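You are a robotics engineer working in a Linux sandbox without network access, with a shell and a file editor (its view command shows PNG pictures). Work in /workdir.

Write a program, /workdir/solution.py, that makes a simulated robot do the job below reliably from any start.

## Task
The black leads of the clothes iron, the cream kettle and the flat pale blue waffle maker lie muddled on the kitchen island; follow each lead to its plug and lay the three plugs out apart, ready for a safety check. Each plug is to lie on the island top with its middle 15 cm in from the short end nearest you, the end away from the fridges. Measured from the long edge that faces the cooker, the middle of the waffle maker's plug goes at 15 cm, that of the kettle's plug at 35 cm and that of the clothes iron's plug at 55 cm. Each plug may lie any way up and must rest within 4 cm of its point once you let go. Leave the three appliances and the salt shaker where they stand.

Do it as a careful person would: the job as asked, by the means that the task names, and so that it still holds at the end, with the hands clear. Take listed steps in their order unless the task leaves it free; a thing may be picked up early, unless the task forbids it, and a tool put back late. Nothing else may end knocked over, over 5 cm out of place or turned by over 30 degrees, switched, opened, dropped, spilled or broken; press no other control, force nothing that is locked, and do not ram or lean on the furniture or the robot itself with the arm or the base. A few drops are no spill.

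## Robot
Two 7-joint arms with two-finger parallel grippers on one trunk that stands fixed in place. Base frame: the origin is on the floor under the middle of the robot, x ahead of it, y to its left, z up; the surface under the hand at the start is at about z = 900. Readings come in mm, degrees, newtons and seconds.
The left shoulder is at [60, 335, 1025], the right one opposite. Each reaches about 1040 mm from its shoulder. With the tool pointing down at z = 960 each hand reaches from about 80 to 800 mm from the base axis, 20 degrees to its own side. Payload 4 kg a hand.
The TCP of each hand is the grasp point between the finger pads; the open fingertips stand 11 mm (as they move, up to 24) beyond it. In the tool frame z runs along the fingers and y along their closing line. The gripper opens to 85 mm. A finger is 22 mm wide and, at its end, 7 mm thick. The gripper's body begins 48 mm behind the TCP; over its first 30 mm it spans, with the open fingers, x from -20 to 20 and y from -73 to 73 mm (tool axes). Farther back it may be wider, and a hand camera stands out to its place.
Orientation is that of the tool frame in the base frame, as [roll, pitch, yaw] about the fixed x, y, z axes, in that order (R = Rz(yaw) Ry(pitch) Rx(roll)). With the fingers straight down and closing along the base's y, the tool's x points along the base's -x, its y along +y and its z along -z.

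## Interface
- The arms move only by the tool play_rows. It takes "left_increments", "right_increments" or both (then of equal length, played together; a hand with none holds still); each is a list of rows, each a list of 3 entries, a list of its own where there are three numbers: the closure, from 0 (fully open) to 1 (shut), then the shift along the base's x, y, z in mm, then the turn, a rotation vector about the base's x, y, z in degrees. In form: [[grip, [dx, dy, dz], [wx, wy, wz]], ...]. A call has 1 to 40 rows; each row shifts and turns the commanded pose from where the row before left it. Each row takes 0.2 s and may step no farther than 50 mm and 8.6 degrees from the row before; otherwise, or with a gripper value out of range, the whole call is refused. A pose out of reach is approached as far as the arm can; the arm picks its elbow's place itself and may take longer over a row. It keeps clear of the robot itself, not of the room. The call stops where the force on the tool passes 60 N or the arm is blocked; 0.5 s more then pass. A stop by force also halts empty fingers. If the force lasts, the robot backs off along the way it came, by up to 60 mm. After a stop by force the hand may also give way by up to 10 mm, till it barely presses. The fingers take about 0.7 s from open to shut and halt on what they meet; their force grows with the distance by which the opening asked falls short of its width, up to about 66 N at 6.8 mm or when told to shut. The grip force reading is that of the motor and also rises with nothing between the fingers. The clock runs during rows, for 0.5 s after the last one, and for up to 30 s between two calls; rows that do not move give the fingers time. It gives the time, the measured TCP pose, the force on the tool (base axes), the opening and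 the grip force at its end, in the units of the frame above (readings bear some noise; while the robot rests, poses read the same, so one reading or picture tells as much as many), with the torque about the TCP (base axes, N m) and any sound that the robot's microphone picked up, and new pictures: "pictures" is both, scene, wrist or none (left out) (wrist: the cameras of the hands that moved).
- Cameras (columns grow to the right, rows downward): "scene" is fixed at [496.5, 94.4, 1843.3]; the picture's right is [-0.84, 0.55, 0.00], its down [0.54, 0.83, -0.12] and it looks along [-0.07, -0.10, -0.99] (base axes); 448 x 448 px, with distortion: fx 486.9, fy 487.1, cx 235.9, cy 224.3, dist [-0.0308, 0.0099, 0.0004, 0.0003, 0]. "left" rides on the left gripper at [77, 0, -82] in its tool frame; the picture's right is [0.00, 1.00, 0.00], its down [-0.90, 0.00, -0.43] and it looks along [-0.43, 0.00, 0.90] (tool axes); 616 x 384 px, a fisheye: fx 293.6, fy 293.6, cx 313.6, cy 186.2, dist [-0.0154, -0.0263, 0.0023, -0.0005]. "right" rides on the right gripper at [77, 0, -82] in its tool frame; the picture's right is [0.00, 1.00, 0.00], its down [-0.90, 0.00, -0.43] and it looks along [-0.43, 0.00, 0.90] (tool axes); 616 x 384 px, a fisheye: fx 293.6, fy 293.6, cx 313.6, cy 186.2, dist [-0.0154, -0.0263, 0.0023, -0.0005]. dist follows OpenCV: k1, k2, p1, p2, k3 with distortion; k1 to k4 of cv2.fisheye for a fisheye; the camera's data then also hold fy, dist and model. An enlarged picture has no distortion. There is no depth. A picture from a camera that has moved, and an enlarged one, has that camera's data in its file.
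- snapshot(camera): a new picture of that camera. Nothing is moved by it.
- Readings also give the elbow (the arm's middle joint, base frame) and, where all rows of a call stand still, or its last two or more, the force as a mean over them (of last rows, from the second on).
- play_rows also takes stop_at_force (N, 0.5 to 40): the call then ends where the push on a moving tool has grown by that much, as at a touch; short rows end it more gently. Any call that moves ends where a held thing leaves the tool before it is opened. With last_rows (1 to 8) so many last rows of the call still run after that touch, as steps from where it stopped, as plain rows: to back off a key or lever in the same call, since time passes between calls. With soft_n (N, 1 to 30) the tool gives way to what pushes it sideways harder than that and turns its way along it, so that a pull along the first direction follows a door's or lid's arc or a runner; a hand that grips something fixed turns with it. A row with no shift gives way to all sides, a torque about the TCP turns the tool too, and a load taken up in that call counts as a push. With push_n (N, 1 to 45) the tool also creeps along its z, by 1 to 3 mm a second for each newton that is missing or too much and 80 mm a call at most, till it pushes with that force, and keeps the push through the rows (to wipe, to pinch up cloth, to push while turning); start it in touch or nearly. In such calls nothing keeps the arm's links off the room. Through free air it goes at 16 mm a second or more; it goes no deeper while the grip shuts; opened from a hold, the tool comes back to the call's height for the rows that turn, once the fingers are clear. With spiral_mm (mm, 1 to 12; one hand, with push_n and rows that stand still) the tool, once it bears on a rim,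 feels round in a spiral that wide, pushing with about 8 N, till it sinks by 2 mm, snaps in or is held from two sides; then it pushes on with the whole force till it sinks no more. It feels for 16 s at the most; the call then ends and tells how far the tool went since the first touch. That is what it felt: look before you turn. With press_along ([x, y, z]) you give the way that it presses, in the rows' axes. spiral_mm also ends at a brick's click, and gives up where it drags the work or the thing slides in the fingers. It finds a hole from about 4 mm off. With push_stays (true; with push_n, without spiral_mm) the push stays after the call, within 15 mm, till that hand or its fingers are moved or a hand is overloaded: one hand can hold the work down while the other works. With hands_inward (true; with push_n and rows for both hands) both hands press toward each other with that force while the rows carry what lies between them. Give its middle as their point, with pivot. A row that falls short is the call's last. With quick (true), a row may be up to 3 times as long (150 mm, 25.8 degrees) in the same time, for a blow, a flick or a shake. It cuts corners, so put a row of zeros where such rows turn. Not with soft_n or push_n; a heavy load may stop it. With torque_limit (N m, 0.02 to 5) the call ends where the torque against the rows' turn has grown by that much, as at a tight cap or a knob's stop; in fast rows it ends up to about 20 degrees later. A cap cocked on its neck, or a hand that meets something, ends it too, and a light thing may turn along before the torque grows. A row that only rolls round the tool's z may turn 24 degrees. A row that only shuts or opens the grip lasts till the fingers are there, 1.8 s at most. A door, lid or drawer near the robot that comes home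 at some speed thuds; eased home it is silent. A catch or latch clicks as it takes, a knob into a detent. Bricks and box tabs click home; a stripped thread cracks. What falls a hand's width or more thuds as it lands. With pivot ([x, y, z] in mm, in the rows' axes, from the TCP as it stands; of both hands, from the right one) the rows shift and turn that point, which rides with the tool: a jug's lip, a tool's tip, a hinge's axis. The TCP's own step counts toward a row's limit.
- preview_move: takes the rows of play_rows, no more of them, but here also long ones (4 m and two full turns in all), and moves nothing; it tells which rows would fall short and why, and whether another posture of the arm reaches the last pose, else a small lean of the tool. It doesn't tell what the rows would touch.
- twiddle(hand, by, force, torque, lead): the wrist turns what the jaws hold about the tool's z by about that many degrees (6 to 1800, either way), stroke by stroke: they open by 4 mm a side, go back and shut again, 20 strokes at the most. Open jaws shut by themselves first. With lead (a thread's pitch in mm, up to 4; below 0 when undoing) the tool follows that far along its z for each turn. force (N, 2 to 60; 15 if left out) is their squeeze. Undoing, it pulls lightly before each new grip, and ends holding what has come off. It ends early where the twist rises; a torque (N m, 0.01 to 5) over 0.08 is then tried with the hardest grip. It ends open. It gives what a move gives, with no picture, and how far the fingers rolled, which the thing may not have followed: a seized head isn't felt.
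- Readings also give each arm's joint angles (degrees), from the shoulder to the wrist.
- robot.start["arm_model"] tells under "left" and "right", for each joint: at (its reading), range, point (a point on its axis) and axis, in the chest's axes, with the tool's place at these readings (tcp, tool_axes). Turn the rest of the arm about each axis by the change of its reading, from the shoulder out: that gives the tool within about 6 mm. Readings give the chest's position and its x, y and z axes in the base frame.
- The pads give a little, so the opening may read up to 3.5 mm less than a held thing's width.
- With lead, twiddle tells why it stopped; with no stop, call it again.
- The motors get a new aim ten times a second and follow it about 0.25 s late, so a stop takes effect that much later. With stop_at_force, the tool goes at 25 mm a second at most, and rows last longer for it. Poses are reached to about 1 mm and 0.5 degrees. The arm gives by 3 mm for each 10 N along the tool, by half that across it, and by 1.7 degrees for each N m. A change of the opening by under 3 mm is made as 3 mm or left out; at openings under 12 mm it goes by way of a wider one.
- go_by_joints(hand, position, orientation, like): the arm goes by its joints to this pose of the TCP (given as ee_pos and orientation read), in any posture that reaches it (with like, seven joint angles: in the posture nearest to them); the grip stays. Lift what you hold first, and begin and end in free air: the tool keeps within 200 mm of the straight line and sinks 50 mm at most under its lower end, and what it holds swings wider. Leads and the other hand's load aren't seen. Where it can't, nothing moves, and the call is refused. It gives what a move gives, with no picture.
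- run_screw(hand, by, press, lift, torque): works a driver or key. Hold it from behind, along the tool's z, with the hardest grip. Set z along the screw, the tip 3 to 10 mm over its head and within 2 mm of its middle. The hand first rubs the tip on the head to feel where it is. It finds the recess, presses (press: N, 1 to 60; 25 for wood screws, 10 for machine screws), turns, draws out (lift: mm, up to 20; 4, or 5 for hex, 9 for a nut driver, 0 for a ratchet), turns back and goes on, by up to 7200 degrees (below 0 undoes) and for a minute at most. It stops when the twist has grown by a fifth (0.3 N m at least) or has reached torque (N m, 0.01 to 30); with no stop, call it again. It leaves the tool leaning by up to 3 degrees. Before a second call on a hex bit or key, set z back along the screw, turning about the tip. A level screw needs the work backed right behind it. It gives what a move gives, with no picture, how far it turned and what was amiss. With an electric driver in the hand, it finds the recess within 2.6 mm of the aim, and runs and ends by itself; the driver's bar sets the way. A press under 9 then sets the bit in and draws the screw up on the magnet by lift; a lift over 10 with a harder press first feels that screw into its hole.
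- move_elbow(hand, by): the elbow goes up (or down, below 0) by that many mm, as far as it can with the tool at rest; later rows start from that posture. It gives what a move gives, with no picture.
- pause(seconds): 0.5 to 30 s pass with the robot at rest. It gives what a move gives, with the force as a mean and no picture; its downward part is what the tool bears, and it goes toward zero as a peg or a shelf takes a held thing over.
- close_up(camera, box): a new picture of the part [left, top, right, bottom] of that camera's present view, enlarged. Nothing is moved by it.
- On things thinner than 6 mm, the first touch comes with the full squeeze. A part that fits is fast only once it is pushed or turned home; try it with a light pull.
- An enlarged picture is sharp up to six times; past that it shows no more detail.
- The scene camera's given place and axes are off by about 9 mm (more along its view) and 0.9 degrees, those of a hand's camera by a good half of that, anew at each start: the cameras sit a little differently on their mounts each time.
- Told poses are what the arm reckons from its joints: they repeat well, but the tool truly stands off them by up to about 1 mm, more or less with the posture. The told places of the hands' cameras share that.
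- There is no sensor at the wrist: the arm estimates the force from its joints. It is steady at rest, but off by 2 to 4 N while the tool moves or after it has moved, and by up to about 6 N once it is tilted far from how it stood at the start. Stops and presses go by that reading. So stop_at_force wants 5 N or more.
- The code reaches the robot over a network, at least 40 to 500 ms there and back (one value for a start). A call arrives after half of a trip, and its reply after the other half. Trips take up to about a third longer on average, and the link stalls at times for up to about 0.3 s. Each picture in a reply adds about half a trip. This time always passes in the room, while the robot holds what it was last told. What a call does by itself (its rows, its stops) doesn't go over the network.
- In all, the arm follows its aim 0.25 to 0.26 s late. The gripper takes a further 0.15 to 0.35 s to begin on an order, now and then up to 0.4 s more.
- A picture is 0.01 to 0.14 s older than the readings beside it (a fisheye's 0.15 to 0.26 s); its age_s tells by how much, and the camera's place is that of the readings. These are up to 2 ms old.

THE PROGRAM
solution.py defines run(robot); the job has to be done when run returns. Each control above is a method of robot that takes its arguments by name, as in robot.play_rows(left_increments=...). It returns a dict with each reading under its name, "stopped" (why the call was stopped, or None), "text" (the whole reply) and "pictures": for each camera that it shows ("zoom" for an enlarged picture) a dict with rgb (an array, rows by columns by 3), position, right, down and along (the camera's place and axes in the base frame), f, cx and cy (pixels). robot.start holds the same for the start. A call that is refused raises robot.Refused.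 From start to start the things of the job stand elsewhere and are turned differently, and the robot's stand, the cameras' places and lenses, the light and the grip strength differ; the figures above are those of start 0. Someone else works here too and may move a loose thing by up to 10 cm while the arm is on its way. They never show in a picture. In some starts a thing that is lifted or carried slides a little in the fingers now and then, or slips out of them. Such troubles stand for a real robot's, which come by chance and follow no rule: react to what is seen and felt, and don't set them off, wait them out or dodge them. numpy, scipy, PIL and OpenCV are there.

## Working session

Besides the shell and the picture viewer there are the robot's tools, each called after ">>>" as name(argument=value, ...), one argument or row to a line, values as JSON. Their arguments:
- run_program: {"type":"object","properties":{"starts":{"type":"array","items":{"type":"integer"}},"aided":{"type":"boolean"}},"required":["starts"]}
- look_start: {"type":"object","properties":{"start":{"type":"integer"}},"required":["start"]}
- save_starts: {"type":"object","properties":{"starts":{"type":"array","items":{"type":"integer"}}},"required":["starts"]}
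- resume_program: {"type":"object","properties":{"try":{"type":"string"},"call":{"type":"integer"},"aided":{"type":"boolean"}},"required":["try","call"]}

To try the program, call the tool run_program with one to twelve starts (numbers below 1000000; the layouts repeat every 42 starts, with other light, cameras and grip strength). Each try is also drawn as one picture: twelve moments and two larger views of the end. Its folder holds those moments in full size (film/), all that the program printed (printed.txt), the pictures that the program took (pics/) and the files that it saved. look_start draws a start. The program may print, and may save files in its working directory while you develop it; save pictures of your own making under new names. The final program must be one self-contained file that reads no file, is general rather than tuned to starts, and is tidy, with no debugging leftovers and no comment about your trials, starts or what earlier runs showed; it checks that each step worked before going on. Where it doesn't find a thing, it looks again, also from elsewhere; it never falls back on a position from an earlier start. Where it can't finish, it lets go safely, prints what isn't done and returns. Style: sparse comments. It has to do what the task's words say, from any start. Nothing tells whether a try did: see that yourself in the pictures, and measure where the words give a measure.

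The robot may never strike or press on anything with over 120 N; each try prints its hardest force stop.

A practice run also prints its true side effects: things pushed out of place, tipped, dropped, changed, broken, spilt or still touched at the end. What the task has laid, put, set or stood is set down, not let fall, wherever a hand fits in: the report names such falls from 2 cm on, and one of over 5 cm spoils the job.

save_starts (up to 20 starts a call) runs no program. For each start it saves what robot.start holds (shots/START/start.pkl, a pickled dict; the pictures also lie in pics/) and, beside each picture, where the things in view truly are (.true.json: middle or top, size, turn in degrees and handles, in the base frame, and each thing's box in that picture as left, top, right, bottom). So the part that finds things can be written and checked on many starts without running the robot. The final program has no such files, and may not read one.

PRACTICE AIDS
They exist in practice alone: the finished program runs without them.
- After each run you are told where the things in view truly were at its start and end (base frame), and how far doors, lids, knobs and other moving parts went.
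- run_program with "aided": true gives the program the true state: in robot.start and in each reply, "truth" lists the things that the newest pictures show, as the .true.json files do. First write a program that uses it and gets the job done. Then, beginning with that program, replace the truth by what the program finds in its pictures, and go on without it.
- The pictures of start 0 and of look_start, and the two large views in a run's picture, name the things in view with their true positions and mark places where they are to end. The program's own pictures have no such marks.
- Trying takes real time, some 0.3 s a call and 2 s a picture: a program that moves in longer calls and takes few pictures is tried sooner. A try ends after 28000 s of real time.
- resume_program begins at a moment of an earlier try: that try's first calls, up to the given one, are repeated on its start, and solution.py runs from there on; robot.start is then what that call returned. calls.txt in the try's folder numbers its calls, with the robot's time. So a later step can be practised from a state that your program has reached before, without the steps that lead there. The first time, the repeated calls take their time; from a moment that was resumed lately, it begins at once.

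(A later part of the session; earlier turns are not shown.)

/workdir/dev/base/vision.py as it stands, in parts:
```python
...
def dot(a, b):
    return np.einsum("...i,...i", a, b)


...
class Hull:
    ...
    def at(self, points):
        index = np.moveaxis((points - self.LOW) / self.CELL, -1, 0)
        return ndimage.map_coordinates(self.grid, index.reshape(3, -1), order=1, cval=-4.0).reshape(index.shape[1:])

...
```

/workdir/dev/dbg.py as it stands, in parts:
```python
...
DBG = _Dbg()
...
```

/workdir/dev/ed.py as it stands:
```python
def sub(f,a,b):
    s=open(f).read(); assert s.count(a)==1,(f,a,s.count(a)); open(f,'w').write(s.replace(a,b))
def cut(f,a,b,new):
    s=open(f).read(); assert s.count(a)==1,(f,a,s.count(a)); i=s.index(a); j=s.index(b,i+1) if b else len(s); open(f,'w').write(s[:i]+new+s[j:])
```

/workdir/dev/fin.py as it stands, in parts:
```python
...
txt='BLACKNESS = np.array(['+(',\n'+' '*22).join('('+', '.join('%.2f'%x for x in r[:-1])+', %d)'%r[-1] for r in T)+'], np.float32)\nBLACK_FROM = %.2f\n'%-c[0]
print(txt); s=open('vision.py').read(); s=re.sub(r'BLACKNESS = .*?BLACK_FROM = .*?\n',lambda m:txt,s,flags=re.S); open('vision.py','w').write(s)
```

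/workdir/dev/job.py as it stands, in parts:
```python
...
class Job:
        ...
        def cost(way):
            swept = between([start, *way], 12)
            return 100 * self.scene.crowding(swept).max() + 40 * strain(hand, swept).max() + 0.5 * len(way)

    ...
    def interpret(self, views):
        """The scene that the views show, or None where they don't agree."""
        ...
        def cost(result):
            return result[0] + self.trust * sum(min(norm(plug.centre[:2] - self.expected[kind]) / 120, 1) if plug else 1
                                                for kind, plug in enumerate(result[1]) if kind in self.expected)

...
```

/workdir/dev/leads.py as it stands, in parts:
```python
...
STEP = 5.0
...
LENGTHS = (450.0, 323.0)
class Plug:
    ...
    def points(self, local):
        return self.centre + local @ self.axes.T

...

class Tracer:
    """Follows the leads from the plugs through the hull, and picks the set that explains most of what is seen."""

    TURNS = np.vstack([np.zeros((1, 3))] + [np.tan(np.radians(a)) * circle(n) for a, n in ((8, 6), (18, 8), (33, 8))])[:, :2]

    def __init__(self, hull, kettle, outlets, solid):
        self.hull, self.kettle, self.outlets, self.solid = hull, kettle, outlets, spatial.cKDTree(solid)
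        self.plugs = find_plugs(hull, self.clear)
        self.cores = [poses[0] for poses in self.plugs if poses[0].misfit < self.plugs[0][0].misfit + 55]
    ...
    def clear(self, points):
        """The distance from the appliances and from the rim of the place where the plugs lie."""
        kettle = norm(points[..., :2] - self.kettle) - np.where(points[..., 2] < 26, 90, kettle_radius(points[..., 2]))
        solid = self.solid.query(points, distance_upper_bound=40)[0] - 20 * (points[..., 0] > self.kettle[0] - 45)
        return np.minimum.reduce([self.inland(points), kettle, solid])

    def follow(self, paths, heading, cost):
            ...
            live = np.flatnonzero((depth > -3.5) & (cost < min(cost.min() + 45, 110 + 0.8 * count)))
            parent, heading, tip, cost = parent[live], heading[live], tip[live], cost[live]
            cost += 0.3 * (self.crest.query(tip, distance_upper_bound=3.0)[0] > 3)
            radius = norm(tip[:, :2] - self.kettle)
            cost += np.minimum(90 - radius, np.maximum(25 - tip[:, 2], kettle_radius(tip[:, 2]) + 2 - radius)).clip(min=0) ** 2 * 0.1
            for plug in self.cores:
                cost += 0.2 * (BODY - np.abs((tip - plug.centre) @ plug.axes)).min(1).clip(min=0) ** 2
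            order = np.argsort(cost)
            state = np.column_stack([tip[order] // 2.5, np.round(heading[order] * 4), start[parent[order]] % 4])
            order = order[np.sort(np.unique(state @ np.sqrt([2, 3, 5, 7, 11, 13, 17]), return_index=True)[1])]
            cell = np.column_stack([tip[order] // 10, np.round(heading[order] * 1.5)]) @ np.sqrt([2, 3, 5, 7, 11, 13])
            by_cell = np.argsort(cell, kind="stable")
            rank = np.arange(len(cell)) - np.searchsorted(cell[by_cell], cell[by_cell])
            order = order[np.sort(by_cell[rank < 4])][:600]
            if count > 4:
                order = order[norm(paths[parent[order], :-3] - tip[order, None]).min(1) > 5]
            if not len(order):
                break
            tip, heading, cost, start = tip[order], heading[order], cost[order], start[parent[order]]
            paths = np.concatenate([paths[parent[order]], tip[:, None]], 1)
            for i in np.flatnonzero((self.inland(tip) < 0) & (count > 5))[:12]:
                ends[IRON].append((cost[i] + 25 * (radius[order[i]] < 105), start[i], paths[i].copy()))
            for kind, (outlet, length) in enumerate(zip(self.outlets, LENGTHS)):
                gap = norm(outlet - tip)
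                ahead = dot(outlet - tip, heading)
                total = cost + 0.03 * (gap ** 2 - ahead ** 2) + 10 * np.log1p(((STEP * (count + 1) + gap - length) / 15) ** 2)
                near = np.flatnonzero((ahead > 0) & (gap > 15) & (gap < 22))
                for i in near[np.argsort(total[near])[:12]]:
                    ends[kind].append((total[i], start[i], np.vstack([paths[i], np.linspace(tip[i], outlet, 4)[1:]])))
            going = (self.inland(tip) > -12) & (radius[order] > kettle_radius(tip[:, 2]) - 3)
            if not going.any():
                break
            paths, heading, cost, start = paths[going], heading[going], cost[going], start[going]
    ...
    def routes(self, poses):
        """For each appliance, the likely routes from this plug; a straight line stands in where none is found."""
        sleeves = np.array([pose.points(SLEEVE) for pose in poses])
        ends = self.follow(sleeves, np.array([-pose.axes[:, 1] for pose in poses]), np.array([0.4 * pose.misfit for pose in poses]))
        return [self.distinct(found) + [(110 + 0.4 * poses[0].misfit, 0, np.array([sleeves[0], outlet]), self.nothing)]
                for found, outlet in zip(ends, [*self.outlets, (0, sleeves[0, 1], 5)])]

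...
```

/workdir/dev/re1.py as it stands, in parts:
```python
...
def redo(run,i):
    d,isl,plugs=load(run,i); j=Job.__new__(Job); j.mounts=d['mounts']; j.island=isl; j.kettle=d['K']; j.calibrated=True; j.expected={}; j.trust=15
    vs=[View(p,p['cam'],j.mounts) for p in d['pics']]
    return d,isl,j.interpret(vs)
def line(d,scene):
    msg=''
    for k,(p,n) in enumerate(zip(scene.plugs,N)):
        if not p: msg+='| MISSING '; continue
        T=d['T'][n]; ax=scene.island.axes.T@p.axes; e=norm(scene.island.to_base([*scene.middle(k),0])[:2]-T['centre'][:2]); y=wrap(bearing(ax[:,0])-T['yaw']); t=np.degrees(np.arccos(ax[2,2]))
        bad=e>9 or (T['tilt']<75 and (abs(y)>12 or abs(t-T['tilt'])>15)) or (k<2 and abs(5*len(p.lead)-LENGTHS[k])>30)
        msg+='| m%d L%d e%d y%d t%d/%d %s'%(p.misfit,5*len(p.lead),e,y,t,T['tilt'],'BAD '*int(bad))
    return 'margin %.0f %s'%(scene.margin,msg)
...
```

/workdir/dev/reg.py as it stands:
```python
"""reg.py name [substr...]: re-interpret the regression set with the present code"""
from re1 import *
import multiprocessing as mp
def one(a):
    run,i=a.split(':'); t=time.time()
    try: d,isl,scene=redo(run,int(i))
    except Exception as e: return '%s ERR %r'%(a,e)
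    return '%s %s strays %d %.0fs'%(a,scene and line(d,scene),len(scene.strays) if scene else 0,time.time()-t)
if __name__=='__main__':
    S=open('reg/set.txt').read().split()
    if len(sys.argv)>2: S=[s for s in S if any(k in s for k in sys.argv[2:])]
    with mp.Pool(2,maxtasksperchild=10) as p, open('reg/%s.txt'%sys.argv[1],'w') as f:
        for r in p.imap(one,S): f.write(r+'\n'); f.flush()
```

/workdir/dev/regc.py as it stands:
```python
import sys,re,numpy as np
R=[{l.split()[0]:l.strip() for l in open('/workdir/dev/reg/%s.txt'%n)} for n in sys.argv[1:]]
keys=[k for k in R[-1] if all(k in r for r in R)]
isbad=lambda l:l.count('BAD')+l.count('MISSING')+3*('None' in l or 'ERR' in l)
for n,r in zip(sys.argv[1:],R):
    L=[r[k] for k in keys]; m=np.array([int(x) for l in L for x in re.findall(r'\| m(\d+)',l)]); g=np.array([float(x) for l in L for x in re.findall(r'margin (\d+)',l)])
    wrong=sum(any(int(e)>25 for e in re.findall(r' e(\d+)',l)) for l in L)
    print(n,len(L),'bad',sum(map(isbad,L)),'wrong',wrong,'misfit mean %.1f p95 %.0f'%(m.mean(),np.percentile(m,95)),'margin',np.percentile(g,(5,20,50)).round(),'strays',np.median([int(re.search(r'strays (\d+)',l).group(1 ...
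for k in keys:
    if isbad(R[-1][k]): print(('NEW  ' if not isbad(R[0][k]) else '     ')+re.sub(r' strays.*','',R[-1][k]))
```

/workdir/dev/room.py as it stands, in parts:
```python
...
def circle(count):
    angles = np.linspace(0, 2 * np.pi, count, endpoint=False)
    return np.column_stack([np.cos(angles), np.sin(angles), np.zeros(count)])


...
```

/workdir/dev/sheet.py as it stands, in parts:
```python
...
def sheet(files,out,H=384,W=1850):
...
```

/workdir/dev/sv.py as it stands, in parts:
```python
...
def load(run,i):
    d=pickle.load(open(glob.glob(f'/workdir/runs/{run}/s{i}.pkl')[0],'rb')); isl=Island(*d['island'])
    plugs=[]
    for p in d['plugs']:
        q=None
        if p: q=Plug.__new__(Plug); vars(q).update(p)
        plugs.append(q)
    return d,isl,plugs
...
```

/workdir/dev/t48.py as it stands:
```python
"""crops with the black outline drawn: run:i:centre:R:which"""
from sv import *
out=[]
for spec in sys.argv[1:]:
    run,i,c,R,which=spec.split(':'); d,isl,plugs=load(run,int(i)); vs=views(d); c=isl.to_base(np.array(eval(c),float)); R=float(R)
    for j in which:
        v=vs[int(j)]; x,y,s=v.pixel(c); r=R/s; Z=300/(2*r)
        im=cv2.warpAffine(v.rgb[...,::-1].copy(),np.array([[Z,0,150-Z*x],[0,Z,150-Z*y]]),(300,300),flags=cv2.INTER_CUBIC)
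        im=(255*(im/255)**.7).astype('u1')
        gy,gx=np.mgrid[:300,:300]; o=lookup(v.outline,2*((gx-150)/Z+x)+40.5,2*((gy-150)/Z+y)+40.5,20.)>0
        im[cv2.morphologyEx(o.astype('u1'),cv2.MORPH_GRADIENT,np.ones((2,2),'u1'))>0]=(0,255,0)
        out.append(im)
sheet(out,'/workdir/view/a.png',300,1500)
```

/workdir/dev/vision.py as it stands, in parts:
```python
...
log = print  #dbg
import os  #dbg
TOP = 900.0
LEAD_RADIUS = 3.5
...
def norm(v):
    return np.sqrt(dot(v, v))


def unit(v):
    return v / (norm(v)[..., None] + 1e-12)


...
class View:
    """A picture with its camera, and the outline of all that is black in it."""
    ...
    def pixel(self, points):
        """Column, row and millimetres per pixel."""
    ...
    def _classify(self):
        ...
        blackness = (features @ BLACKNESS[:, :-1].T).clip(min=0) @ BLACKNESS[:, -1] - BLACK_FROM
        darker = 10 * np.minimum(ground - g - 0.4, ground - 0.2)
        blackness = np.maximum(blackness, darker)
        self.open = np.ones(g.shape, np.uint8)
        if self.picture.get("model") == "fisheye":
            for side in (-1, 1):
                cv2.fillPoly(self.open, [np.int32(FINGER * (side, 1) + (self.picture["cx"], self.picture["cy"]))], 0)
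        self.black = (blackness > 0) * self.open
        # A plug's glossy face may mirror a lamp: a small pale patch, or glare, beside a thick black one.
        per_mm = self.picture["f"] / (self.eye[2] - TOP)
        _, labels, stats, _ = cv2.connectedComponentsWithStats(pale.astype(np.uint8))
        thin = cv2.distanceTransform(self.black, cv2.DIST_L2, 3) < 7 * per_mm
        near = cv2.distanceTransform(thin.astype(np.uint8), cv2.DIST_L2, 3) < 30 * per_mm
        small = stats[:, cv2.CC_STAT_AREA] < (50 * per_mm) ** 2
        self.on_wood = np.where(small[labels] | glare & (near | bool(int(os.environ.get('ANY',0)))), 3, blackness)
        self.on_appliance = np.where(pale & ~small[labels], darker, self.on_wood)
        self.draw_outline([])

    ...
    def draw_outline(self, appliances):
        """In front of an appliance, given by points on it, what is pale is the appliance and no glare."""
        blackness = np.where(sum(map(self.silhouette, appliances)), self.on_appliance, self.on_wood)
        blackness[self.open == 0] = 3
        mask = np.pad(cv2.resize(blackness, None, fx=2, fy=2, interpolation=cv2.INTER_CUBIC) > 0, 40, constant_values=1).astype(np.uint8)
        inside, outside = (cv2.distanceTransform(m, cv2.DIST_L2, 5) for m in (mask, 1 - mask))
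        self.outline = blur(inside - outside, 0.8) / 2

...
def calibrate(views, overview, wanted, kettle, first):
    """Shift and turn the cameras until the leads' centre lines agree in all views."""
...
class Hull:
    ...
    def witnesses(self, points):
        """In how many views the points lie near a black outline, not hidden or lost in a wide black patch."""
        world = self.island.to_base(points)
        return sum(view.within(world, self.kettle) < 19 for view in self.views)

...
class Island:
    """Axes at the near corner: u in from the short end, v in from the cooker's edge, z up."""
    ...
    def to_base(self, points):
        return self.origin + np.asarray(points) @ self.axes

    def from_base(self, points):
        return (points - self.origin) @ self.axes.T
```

```bash
cat /tmp/bash_jobs.1000/1f5211d6ab3b/stdout | cut -c1-150
```

```text
base 107 bad 29 wrong 4 misfit mean 13.0 p95 48 margin [21. 44. 86.] strays 332.0 t 12.4
v1 107 bad 24 wrong 2 misfit mean 11.1 p95 37 margin [13. 34. 81.] strays 306.0 t 14.9
NEW  011_start15:3 margin 41 | m11 L375 e1 y1 t46/44 BAD | m0 L325 e0 y1 t0/1 | m13 L130 e2 y-2 t17/8 
     013_start25:0 margin 142 | m71 L450 e3 y1 t19/0 BAD | m5 L325 e2 y0 t3/3 | m5 L345 e2 y-1 t5/8 
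     013_start26:0 margin 39 | m0 L450 e0 y0 t2/1 | m4 L320 e3 y-1 t19/2 BAD | m0 L250 e0 y0 t2/0 
     013_start27:0 margin 20 | m2 L380 e0 y1 t2/3 BAD | m4 L330 e1 y-1 t12/10 | m1 L165 e0 y0 t0/1 
     013_start27:6 margin 21 | m13 L10 e0 y5 t49/45 BAD | m12 L320 e0 y0 t47/45 | m19 L130 e3 y0 t15/6 
NEW  013_start27:7 margin 22 | m13 L10 e0 y4 t49/45 BAD | m13 L320 e0 y1 t47/45 | m18 L130 e3 y-1 t17/6 
     015_start27:2 margin 81 | m18 L80 e0 y-2 t54/54 BAD | m4 L345 e1 y-1 t2/2 | m8 L130 e2 y-1 t12/6 
     015_start27:4 margin 55 | m14 L10 e0 y2 t56/55 BAD | m9 L330 e0 y0 t43/42 | m4 L130 e1 y-1 t9/6 
     015_start27:7 margin 78 | m24 L10 e1 y-1 t71/70 BAD | m33 L325 e0 y0 t89/90 | m17 L130 e3 y0 t18/6 
     015_start5:11 margin 88 | m32 L350 e4 y-168 t74/90 BAD | m10 L325 e1 y0 t37/36 | m4 L160 e2 y0 t7/7 
     016_start27:0 margin 22 | m3 L380 e0 y1 t5/3 BAD | m2 L325 e1 y0 t11/10 | m2 L165 e0 y1 t0/1 
     016_start27:1 margin 57 | m3 L385 e0 y1 t4/3 BAD | m6 L325 e1 y2 t11/10 | m2 L165 e0 y0 t0/1 
     016_start27:2 margin 17 | m3 L385 e0 y1 t4/3 BAD | m10 L325 e0 y0 t14/10 | m20 L125 e3 y0 t17/7 
     016_start27:3 margin 3 | m23 L10 e0 y-2 t9/11 BAD | m33 L325 e2 y-6 t5/10 | m9 L125 e2 y0 t13/7 
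NEW  016_start27:4 margin 3 | m25 L10 e0 y-2 t13/9 BAD | m19 L320 e1 y3 t13/10 | m8 L125 e1 y0 t10/7 
NEW  016_start27:5 margin 2 | m21 L10 e390 y-165 t17/9 BAD | m12 L320 e0 y0 t16/15 | m26 L425 e394 y163 t11/7 BAD 
     016_start27:6 margin 3 | m24 L10 e0 y0 t19/15 BAD | m3 L325 e1 y0 t8/10 | m18 L125 e3 y0 t18/7 
     016_start27:7 margin 1 | m7 L10 e396 y-165 t9/10 BAD | m3 L325 e0 y0 t8/10 | m23 L415 e398 y164 t13/7 BAD 
     016_start27:8 margin 72 | m21 L575 e1 y-1 t14/10 BAD | m0 L320 e1 y0 t2/5 | m9 L125 e2 y0 t12/7 
     017_start41:0 margin 31 | m3 L445 e1 y0 t18/17 | m46 L320 e7 y0 t45/5 BAD | m4 L280 e1 y-1 t25/23 
     022_start82:0 margin 38 | m0 L10 e1 y0 t0/1 BAD | m2 L325 e2 y0 t6/4 | m1 L410 e1 y0 t5/3 
     022_start82:1 margin 78 | m29 L10 e0 y-1 t12/0 BAD | m2 L325 e1 y0 t6/4 | m8 L240 e1 y1 t42/41 
base 107 bad 29 wrong 4 misfit mean 13.0 p95 48 margin [21. 44. 86.] strays 332.0 t 12.4
v2 107 bad 22 wrong 2 misfit mean 7.1 p95 26 margin [11. 34. 85.] strays 408.0 t 18.4
NEW  011_start15:3 margin 46 | m11 L370 e1 y1 t46/44 BAD | m0 L325 e0 y1 t0/1 | m5 L130 e1 y-2 t14/8 
     013_start26:0 margin 35 | m0 L445 e0 y0 t2/1 | m4 L320 e3 y-1 t20/2 BAD | m0 L240 e0 y0 t2/0 
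     013_start27:0 margin 10 | m2 L95 e0 y1 t2/3 BAD | m4 L325 e1 y-1 t12/10 | m1 L165 e0 y0 t0/1 
     013_start27:6 margin 28 | m13 L10 e0 y5 t49/45 BAD | m12 L325 e0 y0 t47/45 | m8 L130 e2 y0 t8/6 
NEW  013_start27:7 margin 24 | m13 L10 e0 y4 t49/45 BAD | m13 L325 e0 y1 t47/45 | m7 L130 e2 y0 t8/6 
     015_start27:0 margin 31 | m3 L395 e0 y0 t5/3 BAD | m3 L95 e1 y0 t11/10 BAD | m1 L165 e0 y0 t1/1 
     015_start27:2 margin 57 | m18 L80 e0 y-2 t54/54 BAD | m4 L345 e1 y-1 t2/2 | m8 L130 e2 y-1 t12/6 
     015_start27:4 margin 53 | m14 L10 e0 y2 t56/55 BAD | m9 L325 e0 y0 t43/42 | m4 L130 e1 y0 t10/6 
     015_start27:7 margin 79 | m25 L10 e1 y-1 t71/70 BAD | m33 L325 e0 y0 t89/90 | m9 L130 e2 y-1 t12/6 
     015_start5:11 margin 83 | m32 L350 e4 y-168 t74/90 BAD | m10 L325 e1 y0 t37/36 | m3 L160 e2 y0 t7/7 
     016_start27:0 margin 32 | m2 L500 e195 y-3 t11/3 BAD | m3 L305 e196 y5 t4/10 BAD | m1 L165 e0 y1 t0/1 
     016_start27:1 margin 31 | m3 L95 e0 y1 t4/3 BAD | m6 L325 e1 y2 t11/10 | m2 L165 e0 y0 t0/1 
     016_start27:2 margin 14 | m3 L385 e0 y1 t4/3 BAD | m10 L325 e0 y0 t14/10 | m12 L125 e2 y0 t12/7 
     016_start27:3 margin 0 | m23 L10 e0 y-2 t9/11 BAD | m33 L325 e2 y-6 t7/10 | m9 L125 e2 y0 t13/7 
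NEW  016_start27:4 margin 1 | m8 L10 e392 y-164 t10/9 BAD | m19 L320 e1 y4 t14/10 | m25 L420 e394 y162 t13/7 BAD 
NEW  016_start27:5 margin 1 | m26 L10 e1 y0 t11/9 BAD | m13 L325 e0 y0 t16/15 | m10 L125 e1 y0 t10/7 
     016_start27:6 margin 10 | m24 L10 e0 y0 t19/15 BAD | m2 L320 e1 y0 t8/10 | m9 L125 e2 y0 t11/7 
     016_start27:7 margin 14 | m23 L725 e1 y-2 t14/10 BAD | m3 L320 e0 y0 t7/10 | m7 L125 e1 y0 t9/7 
     016_start27:8 margin 7 | m21 L10 e1 y-1 t14/10 BAD | m0 L325 e1 y0 t2/5 | m9 L125 e2 y0 t12/7 
```

```bash
cd /workdir/dev; export OMP_NUM_THREADS=1 OPENBLAS_NUM_THREADS=1; python t48.py "016_start27:5:(400,240,35):90:0123456789" "015_start27:4:(400,240,35):110:0123456789"
```

```text
(no output)
```

View /workdir/view/a.png

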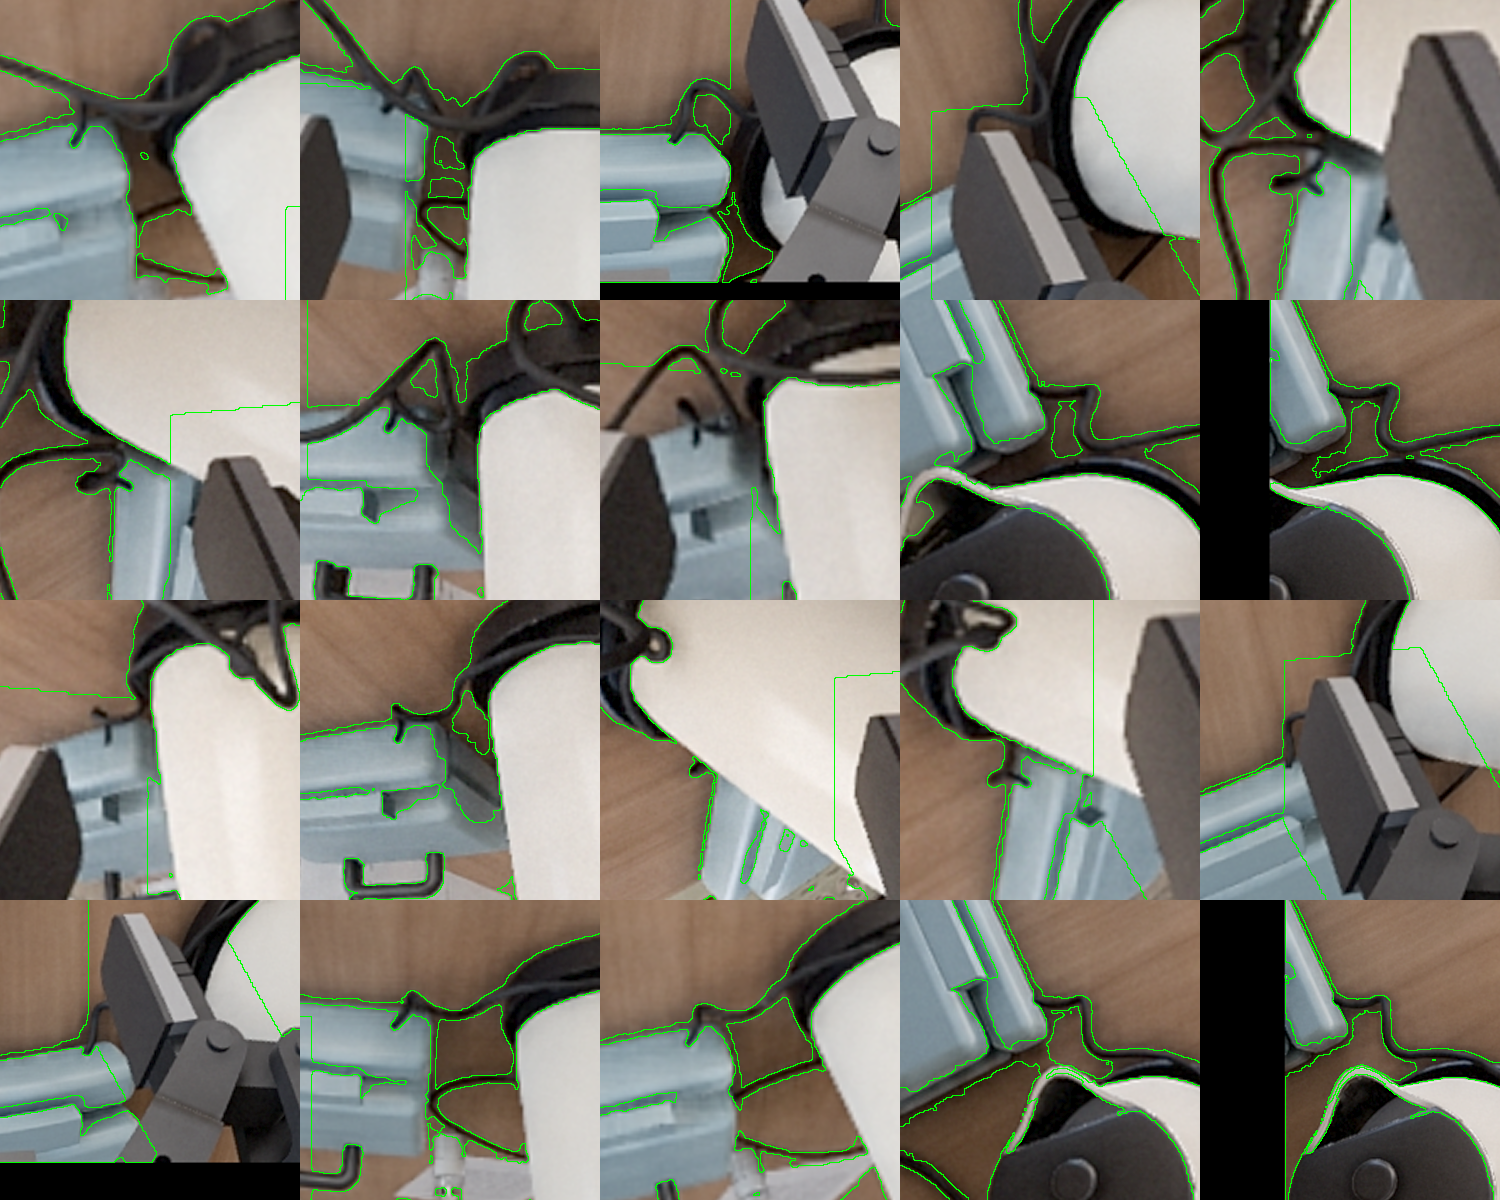

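```bash
cd /workdir/dev; export OMP_NUM_THREADS=1 OPENBLAS_NUM_THREADS=1; python - <<'E'
from ed import *
cut('leads.py',"                gap = norm(outlet - tip)\n","            going =","""                gap, ahead, rest = norm(outlet - tip), dot(outlet - tip, heading), length - STEP * (count + 1)
                direct = 0.03 * (gap ** 2 - ahead ** 2) + 10 * np.log1p(((rest - gap) / 15) ** 2)
                kinked = 15 + 0.3 * rest + 0.02 * (abs(rest - 1.4 * gap) - 0.3 * gap).clip(min=0) ** 2
                for total, near in ((cost + direct, (ahead > 0) & (gap > 15) & (gap < 22)), (cost + kinked, (gap < rest) & (gap < 75) & (30 < rest < 125))):
                    for i in np.flatnonzero(near)[np.argsort(total[near])[:12]]:
                        ends[kind].append((total[i], start[i], np.vstack([paths[i], np.linspace(tip[i], outlet, round(gap[i] / STEP) + 1)[1:]])))
""")
E
ANY=1 python reg.py v3 start27 start15; python regc.py base v3;  cut -c1-140 reg/v3.txt | grep -v BAD
```

```text
base 17 bad 16 wrong 3 misfit mean 11.8 p95 26 margin [ 3. 13. 44.] strays 373.0 t 11.8
v3 17 bad 8 wrong 0 misfit mean 10.3 p95 26 margin [ 13.  31. 109.] strays 591.0 t 14.6
NEW  011_start15:3 margin 46 | m11 L375 e1 y1 t46/44 BAD | m0 L330 e0 y1 t0/1 | m5 L130 e1 y-2 t14/8 
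     013_start27:0 margin 7 | m2 L100 e0 y1 t2/3 BAD | m4 L330 e1 y-1 t12/10 | m1 L165 e0 y0 t0/1 
     015_start27:0 margin 31 | m3 L395 e0 y0 t5/3 BAD | m3 L100 e1 y0 t11/10 BAD | m1 L165 e0 y0 t1/1 
     015_start27:4 margin 109 | m14 L410 e0 y2 t56/55 BAD | m9 L330 e0 y0 t43/42 | m4 L130 e1 y0 t10/6 
     015_start27:7 margin 79 | m25 L10 e1 y-1 t71/70 BAD | m33 L325 e0 y0 t89/90 | m9 L130 e2 y-1 t12/6 
     016_start27:1 margin 31 | m3 L95 e0 y1 t4/3 BAD | m6 L325 e1 y2 t11/10 | m2 L165 e0 y0 t0/1 
     016_start27:2 margin 14 | m3 L390 e0 y1 t4/3 BAD | m10 L325 e0 y0 t14/10 | m12 L125 e2 y0 t12/7 
013_start27:6 margin 124 | m13 L450 e0 y5 t49/45 | m12 L325 e0 y0 t47/45 | m8 L130 e2 y0 t8/6  strays 500 14s
013_start27:7 margin 129 | m13 L445 e0 y4 t49/45 | m13 L330 e0 y1 t47/45 | m7 L130 e2 y0 t8/6  strays 453 14s
015_start27:2 margin 100 | m18 L450 e0 y-2 t54/54 | m4 L350 e1 y-1 t2/2 | m8 L130 e2 y-1 t12/6  strays 539 15s
016_start27:0 margin 14 | m3 L450 e0 y1 t4/3 | m2 L330 e1 y0 t11/10 | m1 L165 e0 y1 t0/1  strays 619 13s
016_start27:3 margin 126 | m23 L450 e0 y-2 t9/11 | m33 L325 e2 y-6 t7/10 | m9 L125 e2 y0 t13/7  strays 584 14s
016_start27:4 margin 123 | m25 L450 e0 y-2 t13/9 | m19 L325 e1 y4 t14/10 | m8 L125 e1 y0 t10/7  strays 609 17s
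016_start27:5 margin 126 | m26 L455 e1 y0 t11/9 | m13 L325 e0 y0 t16/15 | m10 L125 e1 y0 t10/7  strays 591 14s
016_start27:6 margin 125 | m24 L450 e0 y0 t19/15 | m2 L325 e1 y0 t8/10 | m9 L125 e2 y0 t11/7  strays 611 19s
016_start27:7 margin 125 | m23 L450 e1 y-2 t14/10 | m3 L320 e0 y0 t7/10 | m7 L125 e1 y0 t9/7  strays 636 18s
016_start27:8 margin 125 | m21 L455 e1 y-1 t14/10 | m0 L330 e1 y0 t2/5 | m9 L125 e2 y0 t12/7  strays 579 13s
```

```bash
cd /workdir/dev; export OMP_NUM_THREADS=1 OPENBLAS_NUM_THREADS=1; cat > t52.py <<'E'
from re1 import *
np.set_printoptions(linewidth=200,suppress=True)
run,i,kind=sys.argv[1].split(':'); kind=int(kind)
d,isl,scene=redo(run,int(i)); tr=J.DBG.tracer; print(line(d,scene),tr.outlets.round())
p=scene.plugs[kind]
poses=min(tr.plugs,key=lambda q:norm(q[0].centre-p.centre))
R=sorted(tr.routes(poses)[kind],key=lambda r:r[0]-1.5*r[3].sum())
for r in R[:8]: print('%.0f'%r[0],r[1],5*len(r[2]),r[3].sum())
r=[r for r in R if abs(5*len(r[2])-LENGTHS[kind])<75][0]
t=unit(np.diff(r[2],axis=0)); b=np.degrees(np.arccos(dot(t[1:],t[:-1]).clip(-1,1)))
print(np.c_[r[2][1:-1],tr.hull.at(r[2][1:-1]),b,tr.hull.witnesses(r[2][1:-1]),tr.clear(r[2][1:-1])][::2].round().astype(int).T)
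out=[]
for v in J.DBG.views:
    c=isl.to_base(r[2][len(r[2])//2]*(1,1,.6)); x,y,s=v.pixel(c); Z=360/(2*110/s); im=cv2.warpAffine(v.rgb[...,::-1].copy(),np.array([[Z,0,180-Z*x],[0,Z,180-Z*y]]),(360,360),flags=cv2.INTER_CUBIC); im=(255*(im/255)**.6).astype('u1')
    a,bb,_=v.pixel(isl.to_base(r[2]))
    for q in np.c_[(a-x)*Z+180,(bb-y)*Z+180]: cv2.circle(im,np.int32(q),1,(0,255,0),-1)
    out.append(im)
sheet(out,'/workdir/view/a.png',360,1800)
E
ANY=1 python t52.py 016_start27:1:0
```

```text
margin 31 | m3 L95 e0 y1 t4/3 BAD | m6 L325 e1 y2 t11/10 | m2 L165 e0 y0 t0/1  [[402. 200.  20.]
 [331. 336.  10.]]
75 0 95 9
90 0 90 8
163 0 870 53
161 0 875 50
170 0 885 48
111 0 10 0
232 0 1290 69Traceback (most recent call last):
  File "/workdir/dev/t52.py", line 9, in <module>
    r=[r for r in R if abs(5*len(r[2])-LENGTHS[kind])<75][0]
      ~~~~~~~~~~~~~~~~~~~~~~~~~~~~~~~~~~~~~~~~~~~~~~~~~~~^^^
IndexError: list index out of range
```

View /workdir/view/a.png

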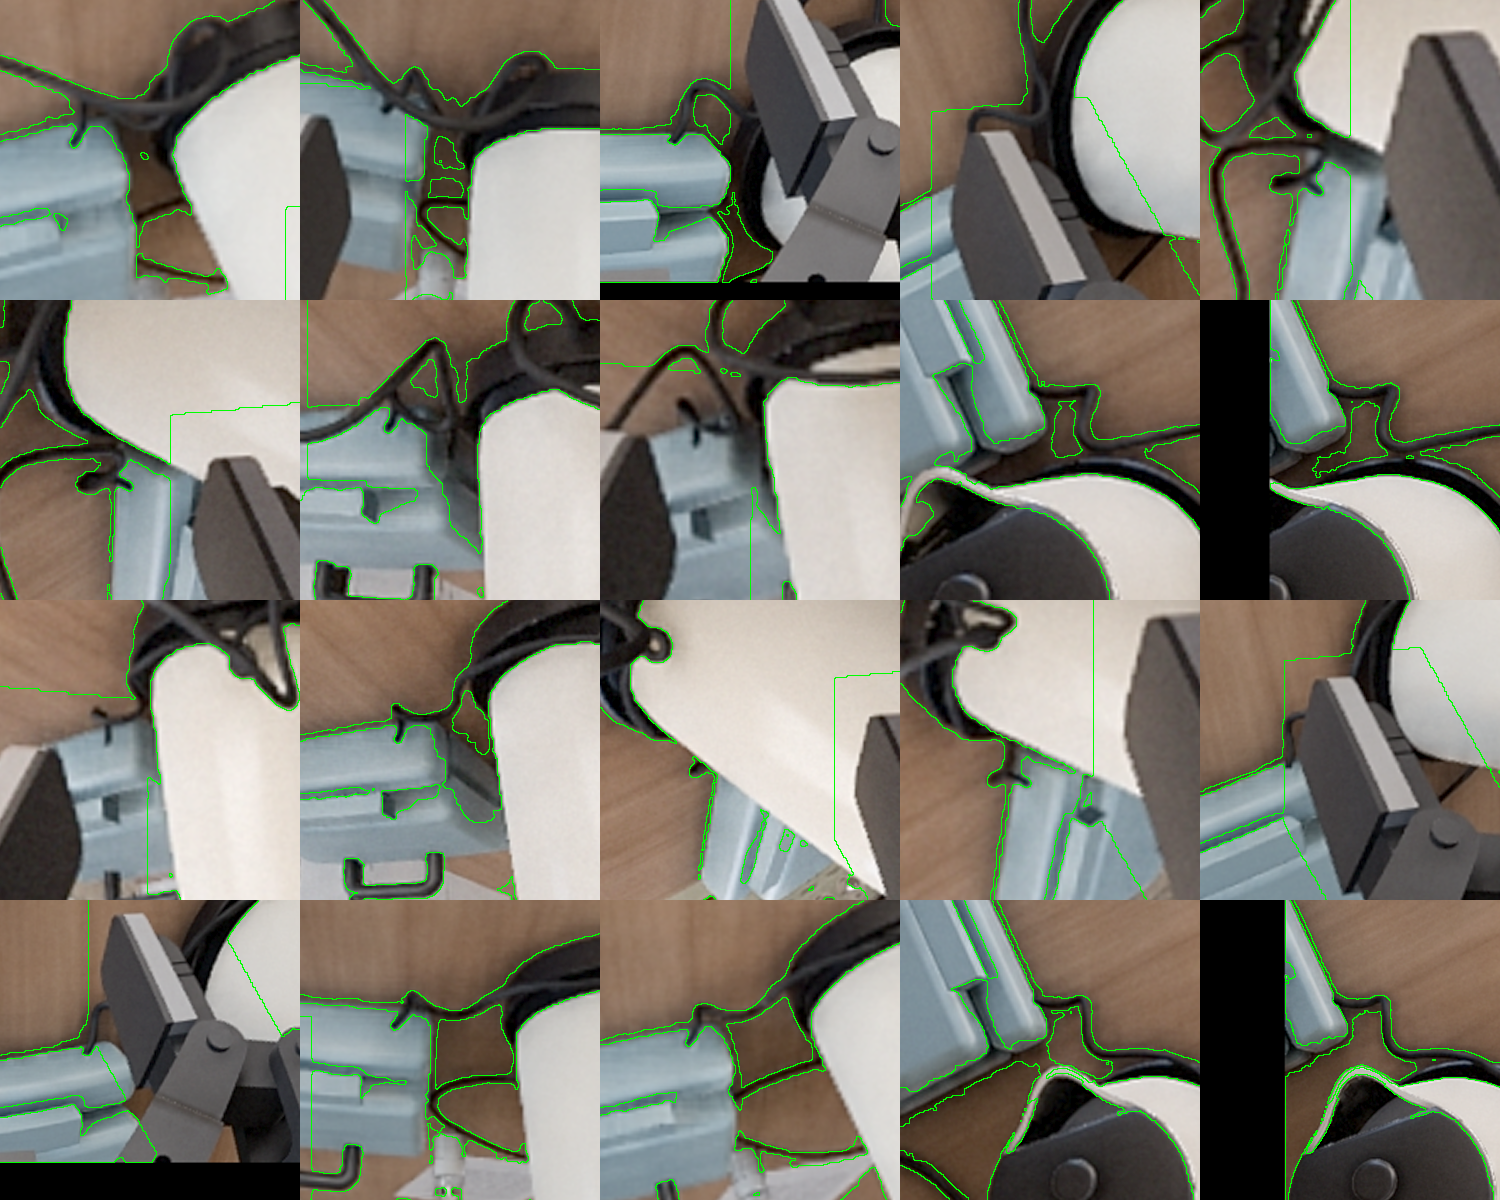

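```bash
cd /workdir/dev; export OMP_NUM_THREADS=1 OPENBLAS_NUM_THREADS=1; cp leads.py /tmp/leads_keep.py; sed -i 's/\[:600\]/[:int(os.environ.get("BEAM",600))]/' leads.py;  BEAM=4000 ANY=1 python t52.py 016_start27:1:0
```

```text
margin 19 | m3 L445 e0 y1 t4/3 | m6 L325 e1 y2 t11/10 | m2 L165 e0 y0 t0/1  [[402. 200.  20.]
 [331. 336.  10.]]
60 0 445 31
134 0 760 67
88 0 415 36
87 0 405 29
121 0 690 50
128 0 700 49
127 0 700 46
75 0 95 9
[[326 336 345 355 364 371 379 387 394 398 400 398 391 382 373 365 357 349 341 337 332 330 330 334 337 339 341 345 350 352 353 356 359 363 367 370 372 374 376 379 383 387 394 399]
 [196 194 193 195 199 206 213 219 225 233 242 251 257 262 267 273 278 284 290 298 306 311 312 311 307 303 298 292 283 274 267 261 256 251 245 240 235 230 225 219 214 206 202 201]
 [ 30  31  32  32  32  32  31  30  27  23  21  23  26  29  30  29  29  28  29  33  37  45  55  65  74  82  91  98  98  95  88  80  73  65  57  50  41  33  25  17   9   5   9  16]
 [  2   2   2   1   2   2   2   1   3   5   8   6   3   3   3   3   4   4   3   3   3   2   3   2   2   2   3   2   1   2   2   2   2   2   2   4   4   4   5   5   5   4   4   0]
 [  0   8   0   8   8   0   8   8   8   8  18  18   0   8   8   0   0   0  18   0  18  18   8   8   8   0   8  33  18   8   8   0   8   8   0   0   0   0   0   8   8  18   0   0]
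 [  9   9   8   8   8   9   9   9   9   6   5   4   4   4   4   6   7   8   8   9   9   9   9   9   9   9   9   9   9   9   9   9   8   8   7   7   7   8   8   9   9   9   9   8]
 [ 88  85  81  32  22  14 -12 -13 -14 -10 -13 -16 -12 -14   3   3   5   7  10  10  12  13  14  13  11  12  12  13  12  16  20  22  23  23  26  28  27   2  -3  -9 -13 -10 -13 -18]]
```

```bash
cd /workdir/dev; export OMP_NUM_THREADS=1 OPENBLAS_NUM_THREADS=1; cp /tmp/leads_keep.py leads.py; python - <<'E'
from ed import *
cut('leads.py',"            state = np.column_stack([tip[order] // 2.5","            if count > 4","""            order = order[ranks(tip[order] // 2.5, np.round(heading[order] * 4), start[parent[order]] % 4) < 1]
            order = order[ranks(tip[order] // 10, np.round(heading[order] * 1.5)) < 4]
            order = order[np.sort(np.argsort(cost[order] + 0.6 * ranks(tip[order] // 30))[:500])]
""")
sub('leads.py',"class Tracer:",'''def ranks(*columns):
    """For each row, how many equal rows come before it."""
    rows = np.column_stack(columns)
    keys = rows @ np.sqrt([2, 3, 5, 7, 11, 13, 17][:rows.shape[1]])
    order = np.argsort(keys, kind="stable")
    return (np.arange(len(keys)) - np.searchsorted(keys[order], keys[order]))[np.argsort(order)]


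class Tracer:''')
E
ANY=1 python reg.py v4 start27 start15; python regc.py base v4;  cut -c1-140 reg/v4.txt | grep -v BAD
```

```text
base 17 bad 16 wrong 3 misfit mean 11.8 p95 26 margin [ 3. 13. 44.] strays 373.0 t 11.8
v4 17 bad 4 wrong 0 misfit mean 10.3 p95 26 margin [22. 67. 91.] strays 591.0 t 18.4
     015_start27:0 margin 20 | m3 L395 e0 y0 t5/3 BAD | m3 L330 e1 y0 t11/10 | m1 L165 e0 y0 t1/1 
     015_start27:4 margin 91 | m14 L400 e0 y2 t56/55 BAD | m9 L330 e0 y0 t43/42 | m4 L130 e1 y0 t10/6 
     015_start27:7 margin 104 | m25 L390 e1 y-1 t71/70 BAD | m33 L325 e0 y0 t89/90 | m9 L130 e2 y-1 t12/6 
     016_start27:2 margin 23 | m3 L390 e0 y1 t4/3 BAD | m10 L325 e0 y0 t14/10 | m12 L125 e2 y0 t12/7 
011_start15:3 margin 78 | m11 L455 e1 y1 t46/44 | m0 L325 e0 y1 t0/1 | m5 L130 e1 y-2 t14/8  strays 633 21s
013_start27:0 margin 66 | m2 L430 e0 y1 t2/3 | m4 L330 e1 y-1 t12/10 | m1 L165 e0 y0 t0/1  strays 652 19s
013_start27:6 margin 71 | m13 L450 e0 y5 t49/45 | m12 L325 e0 y0 t47/45 | m8 L130 e2 y0 t8/6  strays 498 17s
013_start27:7 margin 87 | m13 L450 e0 y4 t49/45 | m13 L325 e0 y1 t47/45 | m7 L130 e2 y0 t8/6  strays 453 17s
015_start27:2 margin 99 | m18 L450 e0 y-2 t54/54 | m4 L350 e1 y-1 t2/2 | m8 L130 e2 y-1 t12/6  strays 539 18s
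016_start27:0 margin 46 | m3 L430 e0 y1 t4/3 | m2 L330 e1 y0 t11/10 | m1 L165 e0 y1 t0/1  strays 614 18s
016_start27:1 margin 73 | m3 L440 e0 y1 t4/3 | m6 L325 e1 y2 t11/10 | m2 L165 e0 y0 t0/1  strays 781 18s
016_start27:3 margin 104 | m23 L445 e0 y-2 t9/11 | m33 L325 e2 y-6 t7/10 | m9 L125 e2 y0 t13/7  strays 585 18s
016_start27:4 margin 130 | m25 L450 e0 y-2 t13/9 | m19 L325 e1 y4 t14/10 | m8 L125 e1 y0 t10/7  strays 608 21s
016_start27:5 margin 97 | m26 L455 e1 y0 t11/9 | m13 L325 e0 y0 t16/15 | m10 L125 e1 y0 t10/7  strays 591 18s
016_start27:6 margin 125 | m24 L450 e0 y0 t19/15 | m2 L325 e1 y0 t8/10 | m9 L125 e2 y0 t11/7  strays 607 17s
016_start27:7 margin 131 | m23 L450 e1 y-2 t14/10 | m3 L320 e0 y0 t7/10 | m7 L125 e1 y0 t9/7  strays 636 18s
016_start27:8 margin 98 | m21 L450 e1 y-1 t14/10 | m0 L325 e1 y0 t2/5 | m9 L125 e2 y0 t12/7  strays 579 17s
```

```bash
cd /workdir/dev; export OMP_NUM_THREADS=1 OPENBLAS_NUM_THREADS=1; python - <<'E'
from ed import *
cut('vision.py',"        # A plug's glossy face may mirror","        self.draw_outline([])","""        # Glossy plastic may mirror a lamp or a window, so glare and small pale patches may be black too.
        _, labels, stats, _ = cv2.connectedComponentsWithStats(pale.astype(np.uint8))
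        small = (stats[:, cv2.CC_STAT_AREA] < (50 * self.picture["f"] / (self.eye[2] - TOP)) ** 2)[labels]
        self.on_wood = np.where(small | glare, 3, blackness)
        self.on_appliance = np.where(pale & ~small, darker, self.on_wood)
""")
sub('vision.py',"import os  #dbg\n","")
sub('re1.py',"    return d,isl,j.interpret(vs)","""    if i==0 and os.environ.get('FIRST'):
        class W:
            def place(s): pass
        import copy
        j.calibrated=False; j.wide=View(d['pics'][-2],'scene',j.mounts)
    return d,isl,j.interpret(vs)""")
E
FIRST=1 python reg.py v5; python regc.py base v5
```

```text
Still running in the background as job /tmp/bash_jobs.1000/bf3e55d43795 (pid 6857).
```

```bash
cat /tmp/bash_jobs.1000/bf3e55d43795/stdout | cut -c1-150; cat /tmp/bash_jobs.1000/bf3e55d43795/stderr | tail; cd /workdir/dev; sort -k3 -n reg/v5.txt | head -12 | cut -c1-150
```

```text
base 107 bad 29 wrong 4 misfit mean 13.0 p95 48 margin [21. 44. 86.] strays 332.0 t 12.4
v5 107 bad 21 wrong 2 misfit mean 8.7 p95 33 margin [25. 40. 84.] strays 400.0 t 16.8
NEW  010_start2:0 None
NEW  013_start21:0 margin 3 | m52 L450 e64 y12 t7/1 BAD | m85 L115 e65 y-10 t0/6 BAD | m20 L245 e2 y-1 t9/8 
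     013_start27:0 margin 30 | m3 L395 e1 y0 t5/3 BAD | m4 L335 e1 y0 t10/10 | m2 L165 e0 y0 t0/1 
     015_start27:4 margin 91 | m14 L400 e0 y2 t56/55 BAD | m9 L330 e0 y0 t43/42 | m4 L130 e1 y0 t10/6 
     015_start27:7 margin 104 | m25 L390 e1 y-1 t71/70 BAD | m33 L325 e0 y0 t89/90 | m9 L130 e2 y-1 t12/6 
     015_start5:11 margin 64 | m32 L355 e4 y-168 t74/90 BAD | m10 L325 e1 y0 t37/36 | m3 L160 e2 y0 t7/7 
     016_start27:2 margin 23 | m3 L390 e0 y1 t4/3 BAD | m10 L325 e0 y0 t14/10 | m12 L125 e2 y0 t12/7 
NEW  017_start39:0 margin 141 | MISSING | MISSING | m109 L460 e10 y99 t104/3 BAD 
NEW  021_start28:0 margin 7 | m40 L10 e135 y-13 t43/0 BAD | m157 L275 e148 y-148 t62/0 BAD | m10 L345 e1 y0 t7/4 
NEW  021_start31:0 None
     022_start80:0 None
010_start2:0 None strays 0 2s
021_start31:0 None strays 0 8s
022_start80:0 None strays 0 6s
013_start21:0 margin 3 | m52 L450 e64 y12 t7/1 BAD | m85 L115 e65 y-10 t0/6 BAD | m20 L245 e2 y-1 t9/8  strays 351 15s
021_start28:0 margin 7 | m40 L10 e135 y-13 t43/0 BAD | m157 L275 e148 y-148 t62/0 BAD | m10 L345 e1 y0 t7/4  strays 724 16s
016_start35:0 margin 8 | m2 L455 e1 y0 t14/13 | m1 L325 e0 y0 t3/4 | m1 L270 e1 y-1 t1/3  strays 338 17s
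015_start27:0 margin 10 | m4 L455 e1 y1 t5/3 | m4 L330 e1 y-1 t8/10 | m4 L165 e0 y0 t0/1  strays 508 18s
016_start27:2 margin 23 | m3 L390 e0 y1 t4/3 BAD | m10 L325 e0 y0 t14/10 | m12 L125 e2 y0 t12/7  strays 645 19s
013_start19:6 margin 25 | m10 L455 e1 y0 t27/26 | m0 L325 e1 y0 t1/0 | m2 L155 e0 y0 t5/9  strays 562 16s
016_start28:0 margin 26 | m1 L450 e0 y0 t1/0 | m3 L320 e0 y0 t1/0 | m3 L700 e0 y0 t4/4  strays 744 21s
010_start8:0 margin 28 | m5 L450 e1 y0 t3/3 | m12 L325 e1 y4 t5/0 | m4 L205 e2 y0 t3/3  strays 450 16s
016_start30:8 margin 28 | m18 L450 e1 y0 t56/55 | m3 L325 e1 y-1 t4/4 | m4 L185 e0 y0 t8/11  strays 270 14s
```

```bash
cd /workdir/dev; export OMP_NUM_THREADS=1 OPENBLAS_NUM_THREADS=1; cat > cal.py <<'E'
"""first calibration on all recorded first surveys, against the recorded mounts"""
import sys,os,glob,pickle,multiprocessing as mp
if os.environ.get('BASE'): sys.path.insert(0,'/workdir/dev/base')
from vision import *
def one(f):
    d=pickle.load(open(f,'rb')); isl=Island(*d['island']); K=d['K']
    m={c:np.zeros(6) for c in d['mounts']}; vs=[View(p,p['cam'],m) for p in d['pics']]
    def among(points):
        u,v,_=np.moveaxis(isl.from_base(points),-1,0); return (u>25)&(u<380)&(v>30)&(v<670)&(norm(points[...,:2]-K)>115)
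    fit=calibrate(vs,vs[-2],among,K,True)
    P=isl.to_base([[200,250,20],[200,450,20]]); e=[]
    for v,g in zip(vs,d['nudges']):
        a=np.array(v.pixel(P)); v.mounts=d['mounts']; v.nudge=g; v.place(); b=np.array(v.pixel(P)); e.append((np.hypot(*(a-b)[:2])*a[2]).max())
    return f.split('/')[-2],fit and round(fit,2),round(max(e),1)
if __name__=='__main__':
    F=[f for f in sorted(glob.glob('/workdir/runs/0[12]*/s0.pkl')) if len(sys.argv)<2 or any(k in f for k in sys.argv[1:])]
    with mp.Pool(2) as p: R=p.map(one,F,1)
    print(len(R),'err',np.percentile([r[2] for r in R],(50,90)),'fit',np.percentile([r[1] or 0 for r in R],(0,10,50)),[r for r in R if r[2]>3.5 or not r[1] or r[1]<2])
E
time BASE=1 python cal.py; python cal.py
```

```text
61 err [0.3 0.8] fit [2.53 2.76 2.95] []
61 err [0.3 0.8] fit [2.5  2.75 2.96] []
real	0m45.290s
user	1m26.592s
sys	0m1.093s
```

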